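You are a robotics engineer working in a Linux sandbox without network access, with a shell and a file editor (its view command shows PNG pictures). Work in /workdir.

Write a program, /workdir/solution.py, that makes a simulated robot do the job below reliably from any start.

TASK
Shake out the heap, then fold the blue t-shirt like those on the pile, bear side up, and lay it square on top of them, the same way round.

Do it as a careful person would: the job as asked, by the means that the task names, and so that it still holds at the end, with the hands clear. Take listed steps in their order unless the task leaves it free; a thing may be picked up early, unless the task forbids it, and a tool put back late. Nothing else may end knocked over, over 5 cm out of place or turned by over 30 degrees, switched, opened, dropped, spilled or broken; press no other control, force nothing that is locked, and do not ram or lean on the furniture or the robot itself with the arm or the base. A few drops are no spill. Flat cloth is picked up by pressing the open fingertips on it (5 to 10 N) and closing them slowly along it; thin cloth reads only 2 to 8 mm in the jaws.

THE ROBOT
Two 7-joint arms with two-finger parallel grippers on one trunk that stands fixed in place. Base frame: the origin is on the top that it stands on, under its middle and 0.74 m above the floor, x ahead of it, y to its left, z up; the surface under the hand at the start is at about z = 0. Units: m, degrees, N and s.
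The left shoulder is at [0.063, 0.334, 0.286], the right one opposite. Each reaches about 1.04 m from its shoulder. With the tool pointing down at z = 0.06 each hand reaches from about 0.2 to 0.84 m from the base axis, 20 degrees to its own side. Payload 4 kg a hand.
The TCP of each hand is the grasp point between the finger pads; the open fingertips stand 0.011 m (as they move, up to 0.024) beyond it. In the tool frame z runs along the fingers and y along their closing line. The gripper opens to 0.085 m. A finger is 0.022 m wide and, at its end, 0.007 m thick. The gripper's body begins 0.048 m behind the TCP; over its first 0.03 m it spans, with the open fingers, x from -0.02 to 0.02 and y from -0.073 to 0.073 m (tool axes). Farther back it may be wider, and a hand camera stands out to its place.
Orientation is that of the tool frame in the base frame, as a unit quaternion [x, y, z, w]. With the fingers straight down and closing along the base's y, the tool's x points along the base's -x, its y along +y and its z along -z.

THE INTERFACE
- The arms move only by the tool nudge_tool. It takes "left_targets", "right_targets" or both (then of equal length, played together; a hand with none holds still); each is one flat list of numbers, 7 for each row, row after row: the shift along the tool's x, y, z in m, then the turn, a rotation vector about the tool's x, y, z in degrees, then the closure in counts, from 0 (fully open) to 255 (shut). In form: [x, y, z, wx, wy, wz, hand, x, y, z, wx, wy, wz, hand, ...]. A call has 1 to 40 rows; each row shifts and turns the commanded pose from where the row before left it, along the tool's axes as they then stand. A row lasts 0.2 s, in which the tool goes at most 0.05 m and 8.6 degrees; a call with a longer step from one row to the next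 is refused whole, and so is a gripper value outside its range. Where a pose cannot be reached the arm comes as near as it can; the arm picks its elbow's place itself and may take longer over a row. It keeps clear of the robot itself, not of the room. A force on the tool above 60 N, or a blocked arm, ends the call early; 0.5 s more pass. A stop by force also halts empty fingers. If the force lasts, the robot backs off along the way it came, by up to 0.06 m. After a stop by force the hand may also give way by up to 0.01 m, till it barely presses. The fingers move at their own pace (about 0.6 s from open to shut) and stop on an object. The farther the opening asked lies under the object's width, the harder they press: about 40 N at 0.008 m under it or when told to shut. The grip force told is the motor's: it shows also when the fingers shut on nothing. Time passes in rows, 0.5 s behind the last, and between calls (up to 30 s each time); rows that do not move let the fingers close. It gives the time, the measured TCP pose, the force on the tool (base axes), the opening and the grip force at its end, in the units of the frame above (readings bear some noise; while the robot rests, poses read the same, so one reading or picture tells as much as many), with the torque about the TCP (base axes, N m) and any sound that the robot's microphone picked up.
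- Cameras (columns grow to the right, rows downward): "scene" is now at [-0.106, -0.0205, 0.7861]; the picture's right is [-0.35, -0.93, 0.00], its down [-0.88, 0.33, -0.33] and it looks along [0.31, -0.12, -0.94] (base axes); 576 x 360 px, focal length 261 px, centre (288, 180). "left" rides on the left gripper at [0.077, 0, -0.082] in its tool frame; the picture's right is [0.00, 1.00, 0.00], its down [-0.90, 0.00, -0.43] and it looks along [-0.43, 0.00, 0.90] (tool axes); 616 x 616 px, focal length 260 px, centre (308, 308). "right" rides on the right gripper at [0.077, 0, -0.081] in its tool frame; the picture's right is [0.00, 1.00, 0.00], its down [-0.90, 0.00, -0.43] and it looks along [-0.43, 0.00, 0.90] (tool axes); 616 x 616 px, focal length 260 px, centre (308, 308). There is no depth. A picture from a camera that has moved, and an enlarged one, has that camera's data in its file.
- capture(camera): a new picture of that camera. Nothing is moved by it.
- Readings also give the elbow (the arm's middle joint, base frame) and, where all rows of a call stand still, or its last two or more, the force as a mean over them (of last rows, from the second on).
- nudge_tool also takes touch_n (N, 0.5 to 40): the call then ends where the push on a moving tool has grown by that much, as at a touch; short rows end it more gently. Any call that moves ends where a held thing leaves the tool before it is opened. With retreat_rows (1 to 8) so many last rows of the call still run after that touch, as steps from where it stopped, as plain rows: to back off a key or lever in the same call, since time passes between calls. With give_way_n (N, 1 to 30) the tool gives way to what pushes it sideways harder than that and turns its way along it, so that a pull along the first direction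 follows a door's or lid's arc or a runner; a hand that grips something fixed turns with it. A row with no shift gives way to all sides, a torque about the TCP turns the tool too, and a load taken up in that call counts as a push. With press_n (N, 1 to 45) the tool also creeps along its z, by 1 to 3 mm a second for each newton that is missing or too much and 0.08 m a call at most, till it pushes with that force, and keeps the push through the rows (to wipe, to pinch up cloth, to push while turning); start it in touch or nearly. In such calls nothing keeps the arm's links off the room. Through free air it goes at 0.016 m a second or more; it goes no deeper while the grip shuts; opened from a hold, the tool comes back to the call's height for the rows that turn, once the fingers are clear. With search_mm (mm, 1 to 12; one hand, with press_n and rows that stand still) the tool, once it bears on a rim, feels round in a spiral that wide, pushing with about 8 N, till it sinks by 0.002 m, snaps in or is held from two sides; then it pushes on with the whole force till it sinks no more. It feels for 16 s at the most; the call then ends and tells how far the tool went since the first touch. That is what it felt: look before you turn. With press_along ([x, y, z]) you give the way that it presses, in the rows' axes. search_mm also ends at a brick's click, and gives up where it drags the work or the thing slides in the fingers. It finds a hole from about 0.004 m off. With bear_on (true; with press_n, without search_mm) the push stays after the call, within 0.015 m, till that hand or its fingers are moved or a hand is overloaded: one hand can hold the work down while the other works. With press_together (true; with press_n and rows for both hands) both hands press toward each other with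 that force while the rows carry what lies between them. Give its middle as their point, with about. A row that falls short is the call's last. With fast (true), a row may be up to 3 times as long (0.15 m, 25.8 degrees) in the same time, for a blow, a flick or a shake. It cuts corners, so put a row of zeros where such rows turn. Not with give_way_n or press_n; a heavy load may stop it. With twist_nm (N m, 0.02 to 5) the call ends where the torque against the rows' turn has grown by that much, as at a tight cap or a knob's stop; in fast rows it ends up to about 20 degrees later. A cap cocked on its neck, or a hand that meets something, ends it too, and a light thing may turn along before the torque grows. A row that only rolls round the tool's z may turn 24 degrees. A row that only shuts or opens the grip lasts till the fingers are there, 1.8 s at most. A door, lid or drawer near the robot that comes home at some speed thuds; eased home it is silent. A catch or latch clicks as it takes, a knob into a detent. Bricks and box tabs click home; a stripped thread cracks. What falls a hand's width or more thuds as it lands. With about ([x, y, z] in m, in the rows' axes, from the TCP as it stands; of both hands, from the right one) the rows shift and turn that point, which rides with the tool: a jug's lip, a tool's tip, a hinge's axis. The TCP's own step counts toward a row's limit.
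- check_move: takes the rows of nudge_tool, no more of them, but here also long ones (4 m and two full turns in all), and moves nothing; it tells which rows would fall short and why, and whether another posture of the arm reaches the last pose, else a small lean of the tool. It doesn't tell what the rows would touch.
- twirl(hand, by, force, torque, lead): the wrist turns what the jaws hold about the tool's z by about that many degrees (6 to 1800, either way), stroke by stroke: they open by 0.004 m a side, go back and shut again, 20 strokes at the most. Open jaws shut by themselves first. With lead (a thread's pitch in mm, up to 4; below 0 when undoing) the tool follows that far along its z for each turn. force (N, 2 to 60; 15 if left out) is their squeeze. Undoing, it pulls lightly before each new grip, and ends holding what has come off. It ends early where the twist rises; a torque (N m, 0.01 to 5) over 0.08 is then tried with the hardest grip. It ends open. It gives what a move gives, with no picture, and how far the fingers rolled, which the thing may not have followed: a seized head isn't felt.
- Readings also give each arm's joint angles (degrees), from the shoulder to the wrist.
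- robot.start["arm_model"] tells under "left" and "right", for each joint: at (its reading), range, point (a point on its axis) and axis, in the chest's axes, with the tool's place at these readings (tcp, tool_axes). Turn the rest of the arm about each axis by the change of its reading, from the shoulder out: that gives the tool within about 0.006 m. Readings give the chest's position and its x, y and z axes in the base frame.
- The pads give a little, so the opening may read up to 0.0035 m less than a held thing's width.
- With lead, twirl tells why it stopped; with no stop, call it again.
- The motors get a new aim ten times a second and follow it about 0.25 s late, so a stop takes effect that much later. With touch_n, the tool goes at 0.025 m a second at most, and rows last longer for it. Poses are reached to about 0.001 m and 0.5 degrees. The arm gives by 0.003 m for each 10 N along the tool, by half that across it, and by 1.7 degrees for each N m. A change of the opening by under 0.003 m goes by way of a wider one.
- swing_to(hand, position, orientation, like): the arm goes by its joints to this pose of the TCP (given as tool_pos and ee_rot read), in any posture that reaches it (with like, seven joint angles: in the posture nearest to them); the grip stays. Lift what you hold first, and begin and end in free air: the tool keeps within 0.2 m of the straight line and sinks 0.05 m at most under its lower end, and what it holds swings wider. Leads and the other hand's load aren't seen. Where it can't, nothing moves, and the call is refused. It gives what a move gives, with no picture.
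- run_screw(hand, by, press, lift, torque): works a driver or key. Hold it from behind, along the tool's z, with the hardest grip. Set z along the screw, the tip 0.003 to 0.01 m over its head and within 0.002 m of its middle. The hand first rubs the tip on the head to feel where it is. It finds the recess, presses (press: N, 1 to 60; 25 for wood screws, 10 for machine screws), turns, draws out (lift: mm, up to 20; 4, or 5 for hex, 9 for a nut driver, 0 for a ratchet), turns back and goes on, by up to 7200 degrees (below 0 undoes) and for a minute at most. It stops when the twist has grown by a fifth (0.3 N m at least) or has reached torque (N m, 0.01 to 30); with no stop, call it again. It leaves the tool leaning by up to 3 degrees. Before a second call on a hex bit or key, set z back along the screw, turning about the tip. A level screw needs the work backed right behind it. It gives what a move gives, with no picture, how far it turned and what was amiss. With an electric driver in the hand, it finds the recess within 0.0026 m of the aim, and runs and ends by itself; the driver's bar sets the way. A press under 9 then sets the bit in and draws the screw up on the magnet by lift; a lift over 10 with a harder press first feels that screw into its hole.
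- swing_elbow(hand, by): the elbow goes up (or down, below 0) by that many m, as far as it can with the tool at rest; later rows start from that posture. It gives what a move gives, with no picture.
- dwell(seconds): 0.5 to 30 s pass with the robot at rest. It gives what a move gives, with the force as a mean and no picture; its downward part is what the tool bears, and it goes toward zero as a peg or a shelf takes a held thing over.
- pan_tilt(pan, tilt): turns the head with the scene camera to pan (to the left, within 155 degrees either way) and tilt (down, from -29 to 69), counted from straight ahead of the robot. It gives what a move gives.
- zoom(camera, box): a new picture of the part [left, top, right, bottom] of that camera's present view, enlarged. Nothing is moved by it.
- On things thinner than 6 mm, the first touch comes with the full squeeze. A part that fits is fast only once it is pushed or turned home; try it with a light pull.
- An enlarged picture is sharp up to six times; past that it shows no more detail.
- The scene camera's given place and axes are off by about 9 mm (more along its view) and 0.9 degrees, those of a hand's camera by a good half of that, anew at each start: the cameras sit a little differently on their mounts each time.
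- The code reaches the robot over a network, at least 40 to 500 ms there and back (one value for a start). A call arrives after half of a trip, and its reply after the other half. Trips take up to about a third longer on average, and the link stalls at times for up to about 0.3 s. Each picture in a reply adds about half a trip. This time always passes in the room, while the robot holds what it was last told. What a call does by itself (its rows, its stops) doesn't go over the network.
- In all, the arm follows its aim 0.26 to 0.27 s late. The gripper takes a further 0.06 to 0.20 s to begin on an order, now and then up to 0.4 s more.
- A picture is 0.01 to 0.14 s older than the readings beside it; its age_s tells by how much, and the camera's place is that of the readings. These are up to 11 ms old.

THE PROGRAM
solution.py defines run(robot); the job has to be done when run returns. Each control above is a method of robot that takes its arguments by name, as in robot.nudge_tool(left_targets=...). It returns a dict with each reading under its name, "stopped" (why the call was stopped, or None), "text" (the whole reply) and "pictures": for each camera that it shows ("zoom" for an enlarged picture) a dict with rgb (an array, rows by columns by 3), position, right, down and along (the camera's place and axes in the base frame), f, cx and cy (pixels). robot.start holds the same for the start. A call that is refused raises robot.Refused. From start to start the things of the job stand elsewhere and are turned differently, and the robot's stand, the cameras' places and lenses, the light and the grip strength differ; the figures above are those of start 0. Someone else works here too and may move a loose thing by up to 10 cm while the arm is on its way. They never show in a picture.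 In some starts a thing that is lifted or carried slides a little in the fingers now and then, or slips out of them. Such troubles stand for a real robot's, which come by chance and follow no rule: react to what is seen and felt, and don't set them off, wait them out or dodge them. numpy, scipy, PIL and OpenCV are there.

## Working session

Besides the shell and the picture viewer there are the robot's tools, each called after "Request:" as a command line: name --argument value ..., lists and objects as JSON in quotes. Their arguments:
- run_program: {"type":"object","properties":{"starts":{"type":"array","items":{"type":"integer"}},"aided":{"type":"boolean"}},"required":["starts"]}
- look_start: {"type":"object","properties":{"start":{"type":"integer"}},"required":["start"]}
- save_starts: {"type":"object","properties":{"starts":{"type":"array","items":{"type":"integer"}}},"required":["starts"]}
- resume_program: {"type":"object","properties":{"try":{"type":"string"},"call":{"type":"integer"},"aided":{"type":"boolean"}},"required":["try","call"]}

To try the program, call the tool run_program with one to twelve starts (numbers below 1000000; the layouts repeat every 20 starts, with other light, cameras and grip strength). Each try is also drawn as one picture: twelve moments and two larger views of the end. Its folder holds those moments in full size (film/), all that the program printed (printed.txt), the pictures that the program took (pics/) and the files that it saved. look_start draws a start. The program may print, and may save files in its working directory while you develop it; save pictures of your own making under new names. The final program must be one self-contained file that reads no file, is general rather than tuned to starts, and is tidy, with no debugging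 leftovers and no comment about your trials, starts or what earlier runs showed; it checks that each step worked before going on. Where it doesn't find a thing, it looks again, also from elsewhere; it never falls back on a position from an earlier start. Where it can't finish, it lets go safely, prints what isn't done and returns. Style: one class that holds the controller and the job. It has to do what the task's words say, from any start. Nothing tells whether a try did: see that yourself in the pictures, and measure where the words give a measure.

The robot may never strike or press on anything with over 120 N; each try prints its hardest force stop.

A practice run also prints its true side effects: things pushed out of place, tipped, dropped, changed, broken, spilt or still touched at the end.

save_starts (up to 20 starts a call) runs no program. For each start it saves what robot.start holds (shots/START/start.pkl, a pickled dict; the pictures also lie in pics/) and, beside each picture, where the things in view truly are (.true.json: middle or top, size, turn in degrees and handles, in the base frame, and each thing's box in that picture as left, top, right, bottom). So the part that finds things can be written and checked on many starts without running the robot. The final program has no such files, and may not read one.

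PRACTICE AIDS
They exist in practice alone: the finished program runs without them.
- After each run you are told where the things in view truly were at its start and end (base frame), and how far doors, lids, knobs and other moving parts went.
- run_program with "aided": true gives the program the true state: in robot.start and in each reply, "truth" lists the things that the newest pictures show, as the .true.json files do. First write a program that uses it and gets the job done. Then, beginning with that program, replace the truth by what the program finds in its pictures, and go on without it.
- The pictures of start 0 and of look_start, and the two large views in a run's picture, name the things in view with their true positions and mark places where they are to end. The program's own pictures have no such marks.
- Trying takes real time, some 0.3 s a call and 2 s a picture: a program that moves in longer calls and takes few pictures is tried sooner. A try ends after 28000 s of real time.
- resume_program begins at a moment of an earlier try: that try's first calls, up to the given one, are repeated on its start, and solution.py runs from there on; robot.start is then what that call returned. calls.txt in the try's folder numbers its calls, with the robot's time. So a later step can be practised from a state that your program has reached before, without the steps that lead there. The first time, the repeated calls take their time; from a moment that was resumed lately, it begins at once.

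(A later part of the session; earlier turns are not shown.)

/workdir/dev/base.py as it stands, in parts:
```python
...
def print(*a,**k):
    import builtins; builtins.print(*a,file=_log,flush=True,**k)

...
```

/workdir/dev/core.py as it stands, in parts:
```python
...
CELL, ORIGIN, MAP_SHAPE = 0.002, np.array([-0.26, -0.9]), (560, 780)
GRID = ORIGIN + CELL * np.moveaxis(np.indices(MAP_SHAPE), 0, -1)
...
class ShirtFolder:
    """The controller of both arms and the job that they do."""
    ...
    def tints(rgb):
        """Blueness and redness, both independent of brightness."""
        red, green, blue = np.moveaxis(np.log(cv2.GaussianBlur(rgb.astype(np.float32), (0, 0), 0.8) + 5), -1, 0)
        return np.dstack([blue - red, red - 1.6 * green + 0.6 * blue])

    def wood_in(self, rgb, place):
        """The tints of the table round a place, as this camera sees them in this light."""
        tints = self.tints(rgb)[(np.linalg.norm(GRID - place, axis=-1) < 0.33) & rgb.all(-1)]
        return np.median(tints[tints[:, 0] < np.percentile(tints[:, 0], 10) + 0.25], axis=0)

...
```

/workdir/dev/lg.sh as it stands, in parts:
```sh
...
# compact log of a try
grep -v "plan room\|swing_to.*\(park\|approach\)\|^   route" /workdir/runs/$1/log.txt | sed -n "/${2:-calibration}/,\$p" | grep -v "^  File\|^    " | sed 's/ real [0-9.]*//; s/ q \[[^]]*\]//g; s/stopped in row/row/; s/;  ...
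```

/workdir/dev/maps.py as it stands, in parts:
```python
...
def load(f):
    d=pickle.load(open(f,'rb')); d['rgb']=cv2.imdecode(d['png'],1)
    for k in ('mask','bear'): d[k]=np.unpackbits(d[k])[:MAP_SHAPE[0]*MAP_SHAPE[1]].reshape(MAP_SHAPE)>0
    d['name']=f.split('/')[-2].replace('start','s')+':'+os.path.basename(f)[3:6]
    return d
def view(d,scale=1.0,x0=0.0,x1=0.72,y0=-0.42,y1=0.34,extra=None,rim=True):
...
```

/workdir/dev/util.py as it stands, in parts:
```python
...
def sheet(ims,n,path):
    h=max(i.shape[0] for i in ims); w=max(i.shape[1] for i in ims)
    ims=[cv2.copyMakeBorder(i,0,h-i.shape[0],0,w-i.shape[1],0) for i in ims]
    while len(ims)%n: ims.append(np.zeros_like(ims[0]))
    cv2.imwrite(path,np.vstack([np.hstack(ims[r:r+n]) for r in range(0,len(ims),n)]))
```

View /workdir/pics/a.png

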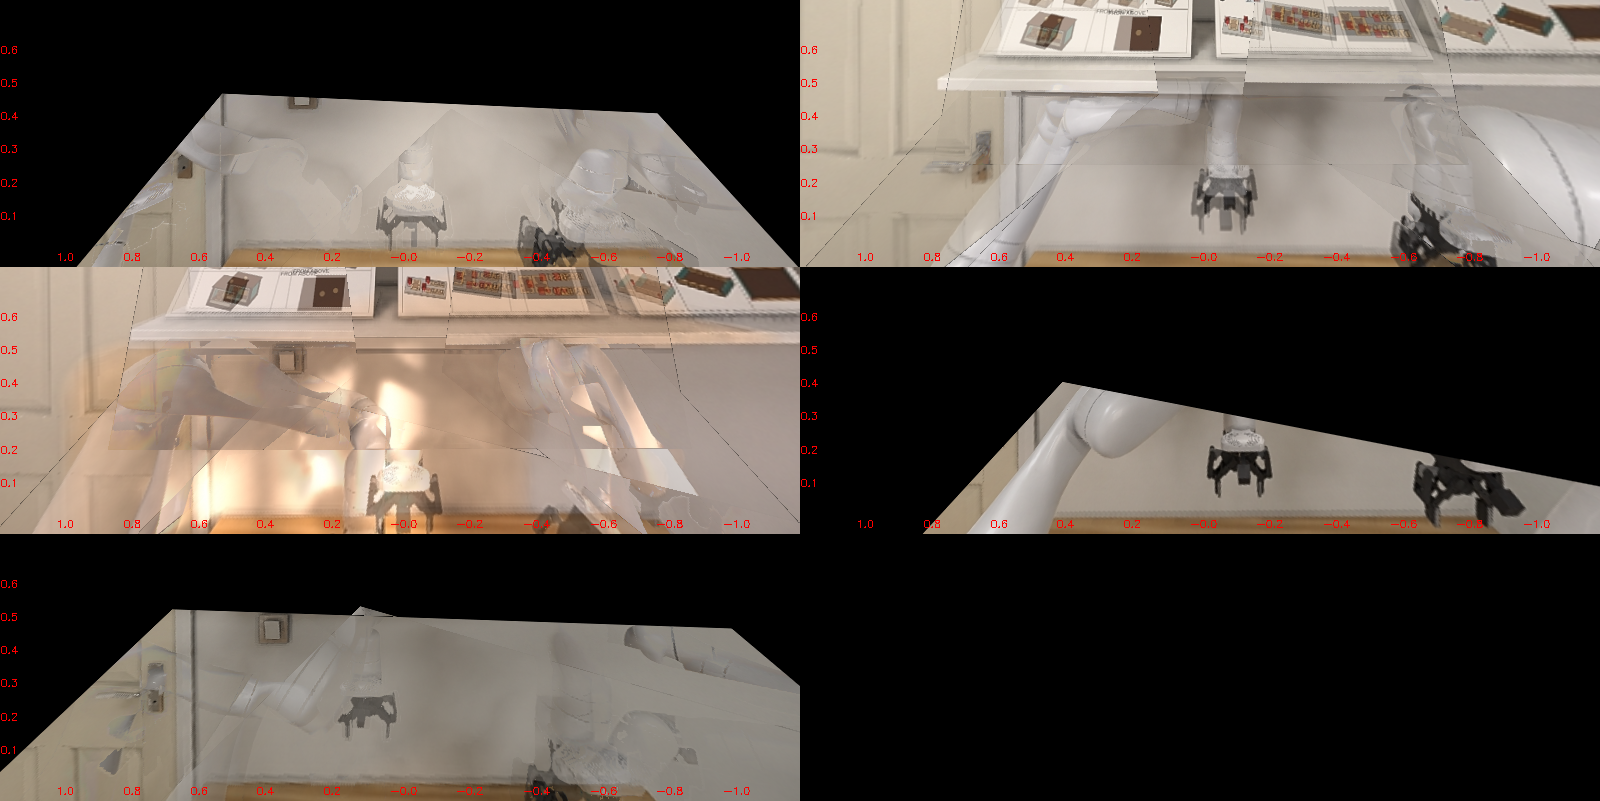

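```bash
cd /workdir && grep -h -B3 -A2 "dq [1-9][0-9]" runs/019_*/log.txt | sed 's/real [0-9.]* //; s/F \[[^]]*\]//; s/ w [0-9.]* //; s/approach<pinch//; s/!!.*//' | cut -c1-150 | head -60; python3 -c "
import pickle; print(pickle.load(open('shots/0/start.pkl','rb'))['arm_model']['left']['range'])"; grep -h REFUSED runs/019_*/log.txt | cut -c1-300
```

```text
[242] swing_elbow t=564.7 <hoist<shake_out | r [0.4805, 0.1417, 0.1331] q [7, 72, -86, 84, 77, 66, -13] m 0.029
   route 4 cpu 0.80
[243] swing_to t=568.5  | l [0.2775, 0.1375, 0.33] q [-51, 74, -117, 115, 23, 66, 73] m 0.071 dq 1
[244] swing_to t=573.4  | l [0.045, 0.1472, 0.5507] q [-48, 41, -95, 127, -57, 91, 90] m -0.029 dq 61
   route 3 cpu 0.22
[245] swing_to t=576.2  | l [0.0997, 0.0231, 0.4459] q [-24, 63, -77, 138, -68, 56, 62] m 0.012 dq 1
--
   route 6 cpu 0.42
[374] swing_to t=921.1 park<look | r [0.1972, 0.092, 0.3839] q [81, -9, 10, 116, -1, 32, -120] m 0.068 dq 6
[375] swing_to t=923.6 park<look | r [0.1521, -0.0868, 0.496] q [83, -45, 16, 118, -8, 52, -140] m 0.062 dq 6
[376] swing_to t=927.0 park<look | r [0.1047, -0.2191, 0.5014] q [28, -42, 42, 120, -40, 103, -92] m 0.030 dq 68
   route 3 cpu 0.10
[377] swing_to t=929.6 park<look | r [0.2248, -0.3958, 0.4081] q [-10, -34, 29, 114, -12, 84, -117] m 0.074 dq 2
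--
[236] swing_to t=602.6  | l [0.3367, 0.1968, 0.1386] q [-44, 62, -91, 120, -135, -63, -130] m 0.058 dq 4
[237] swing_to t=604.7  | l [0.1633, 0.0908, 0.1391] q [-22, 67, -89, 130, -142, -50, -147] m 0.031 dq 4
[238] swing_to t=607.7  | l [0.2915, -0.0344, 0.1714] q [-23, 71, -88, 126, -114, -28, -108] m 0.042 dq 2
[239] swing_to t=616.0  | l [0.2972, -0.0609, 0.3739] q [-15, 52, -50, 116, -72, 68, 35] m 0.011 dq 47
[240] swing_to t=618.9  | l [0.154, 0.0063, 0.3101] q [-14, 60, -62, 116, -35, 65, 40] m 0.061 dq 1
[241] swing_to t=621.9  | l [0.1291, 0.0589, 0.212] q [-13, 69, -75, 115, 1, 62, 45] m 0.052 dq 1
--
[159] swing_to t=390.6  | l [0.6041, 0.2892, 0.1547] q [-47, 65, -88, 116, -82, -58, -85] m 0.047 dq 2
[160] swing_to t=392.5  | l [0.5217, 0.1156, 0.1642] q [-39, 65, -86, 128, -64, -42, -74] m 0.036 dq 4
[161] swing_to t=394.1  | l [0.5253, 0.0401, 0.2386] q [-38, 67, -90, 126, -53, -31, -71] m 0.043 dq 1
[162] swing_to t=397.9  | l [0.3279, -0.0491, 0.4257] q [-32, 70, -97, 111, -19, 31, -37] m 0.081 dq 20
[163] swing_to t=400.3  | l [0.3039, -0.0244, 0.3861] q [-29, 78, -106, 107, 13, 45, -49] m 0.092 dq 4
[164] swing_to t=402.9  | l [0.2704, 0.0892, 0.1533] q [-19, 57, -93, 121, 48, 62, -18] m 0.041 dq 3
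--
   route 3 cpu 0.15
[182] swing_to t=414.2  | r [0.4262, -0.1967, 0.167] q [-36, 72, -103, 106, 59, 84, -25] m 0.079 dq 0
[183] swing_to t=416.3  | r [0.3065, -0.0683, 0.165] q [-18, 77, -106, 113, 57, 79, 1] m 0.076 dq 2
[184] swing_to t=419.0  | r [0.1799, 0.1318, 0.329] q [-3, 85, -117, 122, 78, 42, 14] m 0.053 dq 15
[185] swing_to t=421.5  | r [0.2533, 0.2233, 0.1804] q [22, 79, -104, 90, 79, 74, 45] m 0.094 dq 4
[186] swing_to t=423.6  | r [0.2695, 0.2143, 0.1352] q [40, 78, -96, 70, 81, 99, 64] m 0.039 dq 5
--
   plan room 0.007 under way False lean 23 cpu 1.81
   route 3 cpu 0.33
[182] swing_to t=454.8  | r [0.3559, -0.2282, 0.1496] q [-56, 78, -100, 118, 48, 70, -45] m 0.064 dq 3
[183] swing_to t=458.4  | r [0.2396, 0.0144, 0.3953] q [-35, 82, -109, 130, 23, 17, -55] m 0.031 dq 45
   route 2 cpu 0.22
[184] swing_to t=462.9  | r [0.2774, 0.062, 0.21] q [-23, 81, -95, 130, 86, 26, -54] m 0.032 dq 3
--
[233] swing_to t=584.0  | l [0.4888, 0.1189, 0.1343] q [-14, 61, -85, 107, 77, 78, 89] m 0.024 dq 3
[234] swing_elbow t=585.3 <take_edges<fold | l [0.4888, 0.119, 0.1342] q [-14, 63, -88, 107, 79, 80, 88] m 0.024
   route 3 cpu 0.15
[235] swing_to t=590.2  | r [0.2358, -0.1135, 0.3775] q [-52, 69, -114, 116, 6, 60, 1] m 0.067 dq 20
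   route 2 cpu 0.23
[236] swing_to t=593.2  | r [0.2426, 0.0072, 0.2728] q [-19, 70, -110, 112, 41, 61, 20] m 0.065 dq 2
--
   route 4 cpu 0.34
[278] swing_to t=691.1  | l [0.475, 0.6925, 0.2117] q [-92, 70, -103, 111, -85, -73, 78] m 0.062 dq 1
[279] swing_to t=693.9  | l [0.4971, 0.7604, 0.3266] q [-105, 75, -104, 120, -48, -52, 86] m 0.057 dq 5
[280] swing_to t=698.8  | l [0.4315, 0.7318, 0.4721] q [-122, 62, -88, 130, 29, -43, 44] m 0.033 dq 61
   route 2 cpu 0.06
[281] swing_to t=700.5  | l [0.4798, 0.7143, 0.4113] q [-117, 61, -85, 125, 29, -29, 48] m 0.045 dq 2
[282] swing_to t=703.4  STOP stopped (left hand): the force on the tool passed its limit at 88 N (the readings are from after the stop); the commanded
   route 3 cpu 0.03
[283] swing_to t=706.3  | l [0.3884, 0.3154, 0.22] q [-90, 47, -93, 126, 21, 39, 65] m 0.041 dq 1 
[[-175.0, 175.0], [-126.0, 126.0], [-175.0, 175.0], [2.0, 145.0], [-175.0, 175.0], [-117.0, 117.0], [-175.0, 175.0]]
[23] REFUSED swing_to it found no way there; nothing moved
[7] REFUSED swing_to it found no way there; nothing moved
```

```bash
cd /workdir && python3 dev/m2.py 0.72 8 019 spread 1 7 2 4
```

```text
(no output)
```

View /workdir/pics/a.png

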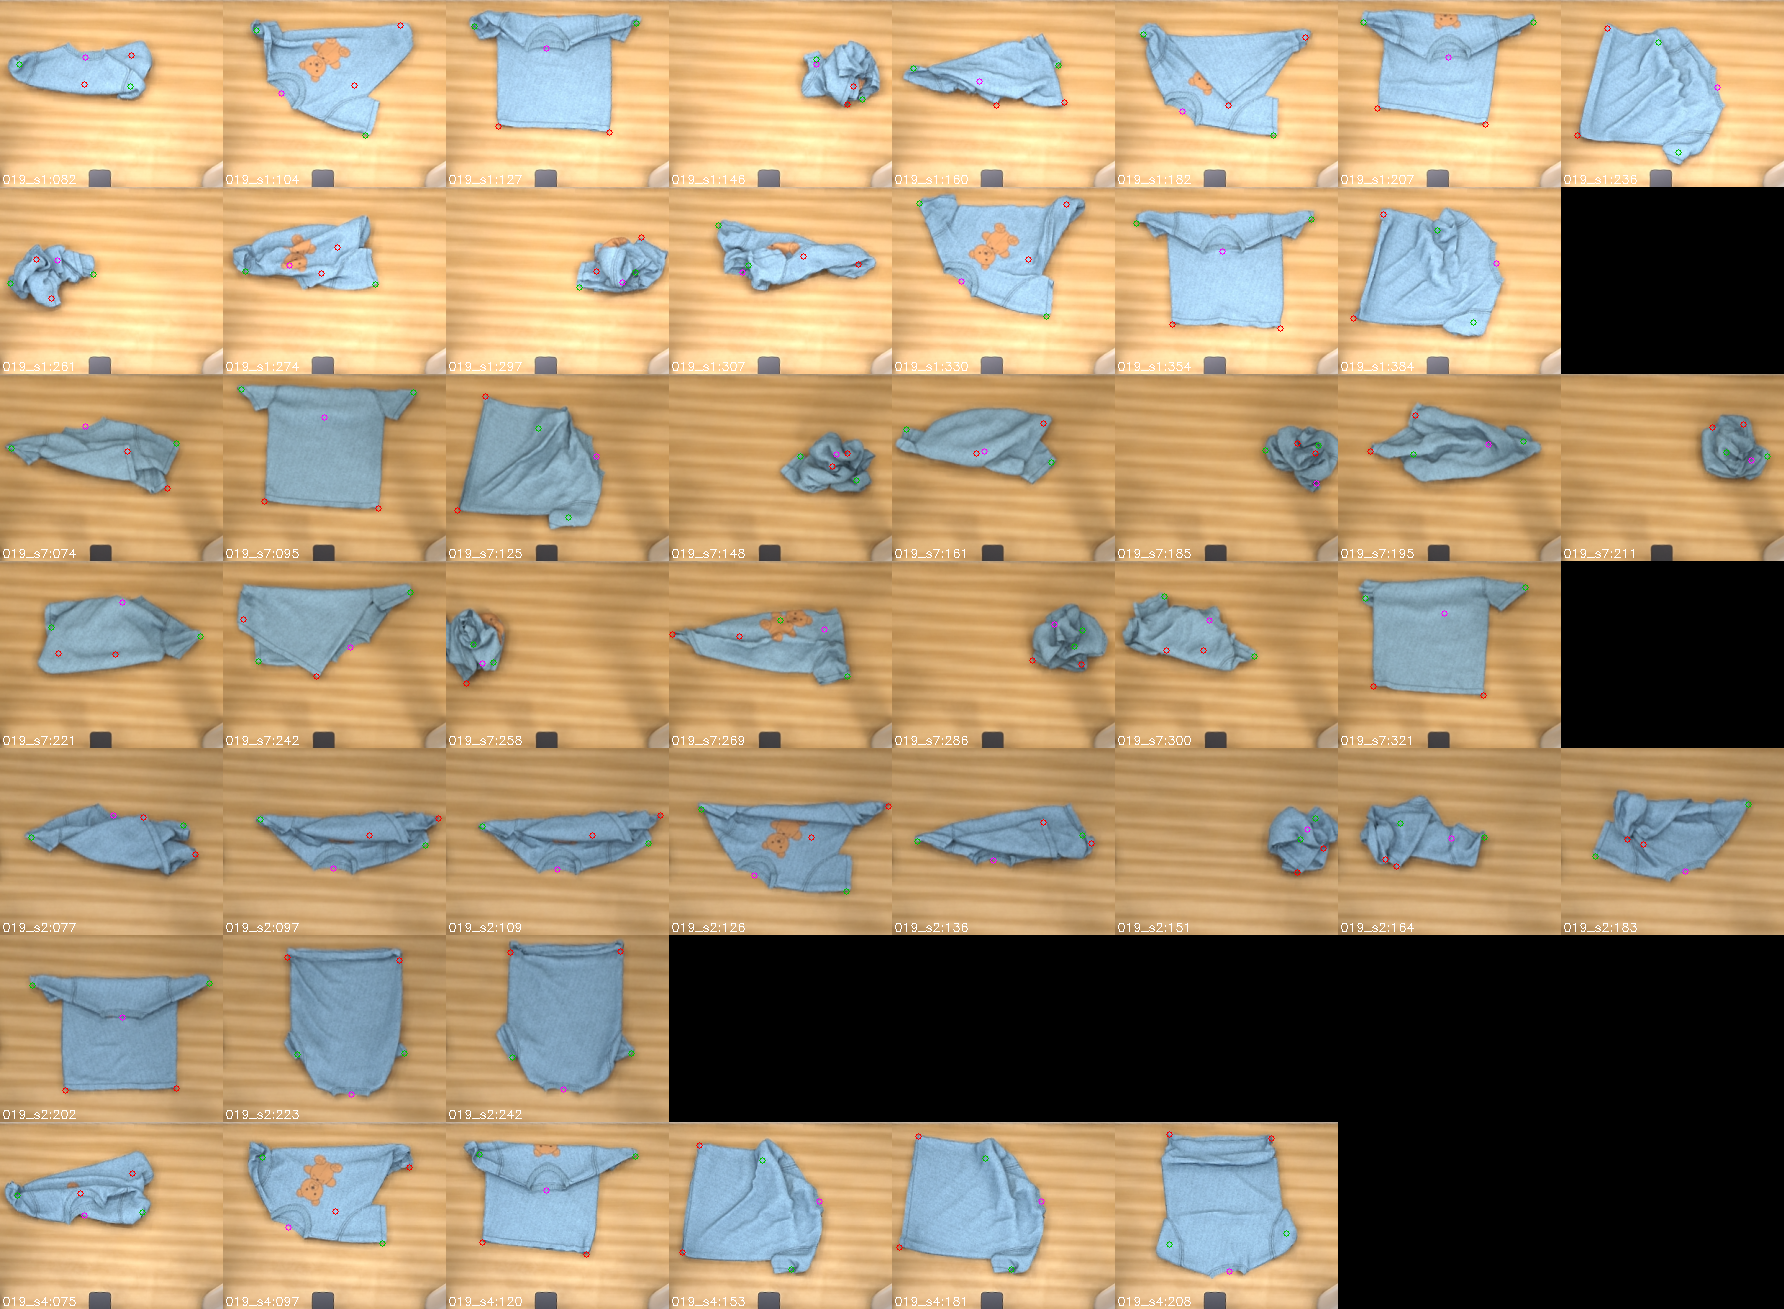

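```bash
cd /workdir && cat > /tmp/t3.py <<'E'
import sys,glob; sys.path.insert(0,'/workdir/dev')
from maps import *
ims=[]
for s in (8,14,4,12):
    fs=sorted(glob.glob(f'/workdir/runs/019_start{s}/map*.pkl'))
    for f in (fs[1],fs[-1]):
        d=load(f); c=load(fs[-1])['pile'][0]
        ims.append(cv2.resize(view(d,1.8,c[0]-0.2,c[0]+0.24,c[1]-0.2,c[1]+0.2,extra=lambda im,px:[cv2.circle(im,px(p),0,(0,0,255)) for p in GRID[d['bear']][::3]]),(360,396)))
        t=ShirtFolder.tints(d['rgb']); b=ShirtFolder.__new__(ShirtFolder); w=b.wood_in(d['rgb'],c+[.08,.12]); print(s,w.round(2),np.percentile((t-w)[d['mask']&~d['bear']][:,0],[10,50,90]).round(2),d['bear'].sum()*CELL**2)
util.sheet(ims,4,'/workdir/pics/a.png')
E
python3 /tmp/t3.py
```

```text
8 [-0.49 -0.  ] [0.68 0.94 0.95] 0.006987999999999999
8 [-0.49 -0.  ] [0.88 0.96 0.99] 0.000848
14 [-0.65  0.02] [0.69 0.95 0.97] 0.006843999999999999
14 [-0.65  0.02] [0.83 0.96 1.  ] 0.0017439999999999999
4 [-0.49 -0.01] [0.68 0.93 0.94] 0.006719999999999999
4 [-0.49 -0.01] [0.86 0.94 0.98] 0.001596
12 [-0.48 -0.01] [0.63 0.9  0.91] 0.005952
12 [-0.47 -0.01] [0.78 0.92 0.95] 0.002136
```

View /workdir/pics/a.png

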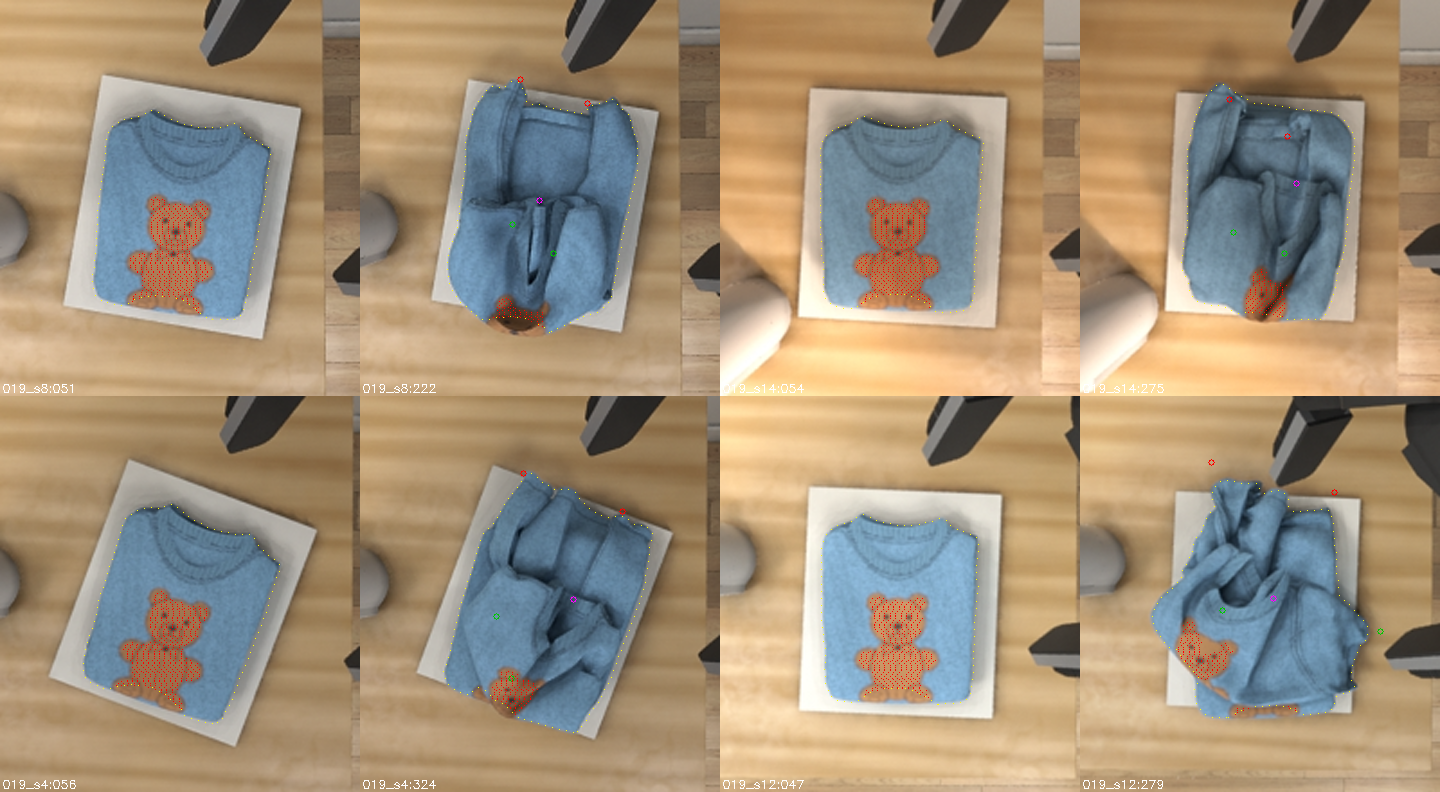

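```bash
cd /workdir; cat build.sh; wc -l src/*; cat src/00_head.py; cat src/init.txt
```

```text
#!/bin/bash
# usage: build.sh [experiment file]; without one the final program is built
cd /workdir
python3 - "$@" <<'P'
import sys,glob,pickle
s=''.join(open(f).read() for f in sorted(glob.glob('src/[0-8]*.py')))
try: init=open('src/init.txt').read()
except FileNotFoundError: init=''
s=s.replace('#INIT\n',init).rstrip('\n')+'\n'
open('dev/core.py','w').write(s)
if len(sys.argv)>1:
    s+=open('dev/devtools.py').read().replace('__ARM__',repr(pickle.load(open('shots/0/start.pkl','rb'))['arm_model']))+''.join(open(f).read() for f in sys.argv[1:])
else: s+='\n\ndef run(robot):\n    ShirtFolder(robot).run()\n'
open('solution.py','w').write(s)
compile(s,'solution.py','exec')
P
  164 src/00_head.py
  463 src/20_motion.py
  194 src/30_vision.py
  157 src/40_handle.py
  171 src/50_job.py
    4 src/init.txt
 1153 total
"""Shake out a crumpled t-shirt, fold it like those on the pile and stack it on them."""
import contextlib
import itertools

import cv2
import numpy as np
from scipy import interpolate, ndimage, optimize
from scipy.spatial.transform import Rotation

LEFT, RIGHT = HANDS = ("left", "right")
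OTHER = {LEFT: RIGHT, RIGHT: LEFT}
SIDE = {LEFT: 1, RIGHT: -1}
UP = np.array([0.0, 0.0, 1.0])
OPEN, AJAR, SHUT = 0, 140, 255
FINGERTIP = 0.023  # how far the nearly shut fingers stand out beyond the TCP

# The flat shirt: its width, its length, and a sleeve's tip from the hem and from the middle.
WIDTH, LENGTH, SLEEVE = 0.312, 0.425, (0.307, 0.244)
PILE_WIDTH, PILE_LENGTH, PILE_TOP = 0.189, 0.229, 0.051
TAB = 0.026  # how much of an edge the jaws take in
HANG = 0.44  # the height from which the shirt hangs clear of the table

# The shelf that overhangs the table: how far it stands out of the wall, and its underside.
SHELF_DEPTH, SHELF_Z = 0.30, 0.645
# Balls that wrap an arm: (from joint, to joint, share of the way, radius) ...
ARM_BALLS = [(0, 1, -0.7, 0.05), (0, 1, 0.0, 0.05), (0, 1, 1.0, 0.075),
             (1, 3, 0.25, 0.06), (1, 3, 0.45, 0.052), (1, 3, 0.65, 0.052), (1, 3, 0.83, 0.062),
             (1, 3, 1.0, 0.07), (3, 5, 0.2, 0.06), (3, 5, 0.4, 0.052), (3, 5, 0.6, 0.045),
             (3, 5, 0.8, 0.046), (3, 5, 1.0, 0.052), (5, 6, 0.4, 0.045), (5, 6, 0.8, 0.042)]
# ... and its gripper with the cameras: (x, y, z from the fingertips in tool axes, radius).
HAND_BALLS = np.array([(0, 0, -0.158, 0.043), (0, 0, -0.108, 0.04), (0.05, 0.025, -0.173, 0.028),
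                       (0.05, -0.025, -0.173, 0.028), (0.08, 0, -0.115, 0.026),
                       (-0.052, 0, -0.138, 0.026), (0, 0.03, -0.078, 0.026),
                       (0, -0.03, -0.078, 0.026), (0, 0, -0.035, 0.016)])
RADII = np.r_[[ball[3] for ball in ARM_BALLS], HAND_BALLS[:, 3]]
# The post that carries the head, with its foot plate: (x, y, z, radius).
POST = np.array([(0, 0, 0.03, 0.055), (0.05, 0, 0.09, 0.04), (-0.06, 0, 0.08, 0.05)]
                + [(-0.02 * i, 0, 0.12 + 0.09 * i, 0.05) for i in range(8)]
                + [(-0.14, 0, 0.86, 0.13)])

# Maps of the table are indexed [x, y]: their cell size, first cell and shape.
CELL, ORIGIN, MAP_SHAPE = 0.002, np.array([-0.26, -0.9]), (560, 780)
GRID = ORIGIN + CELL * np.moveaxis(np.indices(MAP_SHAPE), 0, -1)


class Trouble(Exception):
    """A step did not work out."""


def unit(vector):
    return np.asarray(vector, float) / np.linalg.norm(vector)


def at(place, z):
    """The point at height z over a place on the table."""
    return np.array([place[0], place[1], z], float)


def course(degrees):
    return np.array([np.cos(np.radians(degrees)), np.sin(np.radians(degrees))])


def bearing(vector):
    return float(np.degrees(np.arctan2(vector[1], vector[0])))


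def wrap(degrees):
    return (degrees + 180) % 360 - 180


def spot(frame, along, across):
    """A place given along, and to the left of, a frame (origin, direction) on the table."""
    origin, (x, y) = frame
    return origin + np.multiply.outer(along, [x, y]) + np.multiply.outer(across, [-y, x])


def within(frame, places):
    """How far places lie along, and to the left of, a frame."""
    origin, (x, y) = frame
    return (places - origin) @ [x, y], (places - origin) @ [-y, x]


def aim(heading, lean=0.0, roll=0.0):
    """Tool axes with the fingers leaned from straight down toward a heading.

    With no roll the hand's camera is on the heading's side and the jaws close across it.
    """
    turn = Rotation.from_euler("ZYZ", [heading, -lean, roll], degrees=True)
    return turn.as_matrix() @ np.diag([1.0, -1.0, -1.0])


def rotation(vectors):
    """Rotation matrices for an array of rotation vectors."""
    turns = Rotation.from_rotvec(np.reshape(vectors, (-1, 3)))
    return turns.as_matrix().reshape(*np.shape(vectors), 3)


def turn_between(start, end):
    """Rotation vector, in the axes of start, that turns start into end."""
    return Rotation.from_matrix(np.swapaxes(start, -1, -2) @ end).as_rotvec()


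def project(picture, points):
    rays = np.asarray(points) - picture["position"]
    depth = np.maximum(rays @ picture["along"], 1e-6)
    return np.stack([picture["cx"] + picture["f"] * (rays @ picture["right"]) / depth,
                     picture["cy"] + picture["f"] * (rays @ picture["down"]) / depth], -1)


def colours_at(picture, points):
    """What a picture shows at a 2-D array of points; black where they are out of view."""
    pixels = np.clip(project(picture, points) - 0.5, -9, 9999).astype(np.float32)
    return cv2.remap(np.ascontiguousarray(picture["rgb"]), pixels, None, cv2.INTER_LINEAR)


def from_above(picture, z=0.0):
    return colours_at(picture, np.dstack([GRID, np.full(MAP_SHAPE, z)]))


def sample(field, places):
    cells = np.moveaxis((np.asarray(places) - ORIGIN) / CELL, -1, 0)
    return ndimage.map_coordinates(field, cells, output=float, order=1, mode="nearest")


def disc(radius):
    return cv2.getStructuringElement(cv2.MORPH_ELLIPSE, (2 * radius + 1, 2 * radius + 1))


def morph(mask, operation, radius):
    return cv2.morphologyEx(mask.astype(np.uint8), operation, disc(radius)) > 0


def largest(mask):
    labels, count = ndimage.label(mask)
    return labels == 1 + np.bincount(labels.ravel())[1:].argmax() if count else mask


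def resample(polygon, step):
    """Evenly spaced points round a closed polygon."""
    closed = np.vstack([polygon, polygon[:1]])
    length = np.r_[0, np.cumsum(np.linalg.norm(np.diff(closed, axis=0), axis=1))]
    marks = np.arange(0, length[-1], step)
    return np.stack([np.interp(marks, length, column) for column in closed.T], 1)


def outline_of(mask):
    """The rim of a mask as places 4 mm apart, counter-clockwise."""
    rims, _ = cv2.findContours(mask.astype(np.uint8), cv2.RETR_EXTERNAL, cv2.CHAIN_APPROX_NONE)
    rim = ORIGIN + CELL * max(rims, key=len)[:, 0, ::-1]
    if cv2.contourArea(rim.astype(np.float32), oriented=True) < 0:
        rim = rim[::-1]
    return resample(ndimage.gaussian_filter1d(rim, 1.0, axis=0, mode="wrap"), 0.004)


def corners_of(outline):
    """The points that stick out of an outline: (tip, direction into the cloth, sharpness)."""
    ahead, behind = (np.roll(outline, shift, 0) - outline for shift in (-7, 7))
    bend = np.degrees(np.arctan2(behind[:, 1] * ahead[:, 0] - behind[:, 0] * ahead[:, 1],
                                 -(ahead * behind).sum(1)))
    peaks = (bend == ndimage.maximum_filter1d(bend, 13, mode="wrap")) & (bend > 35)
    return [(outline[k], unit(unit(ahead[k]) + unit(behind[k])), bend[k])
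            for k in np.flatnonzero(peaks)]


        self.mount = np.zeros(6)
        self.wood = None
        self.pile = None
        self.lane = 0.0
```

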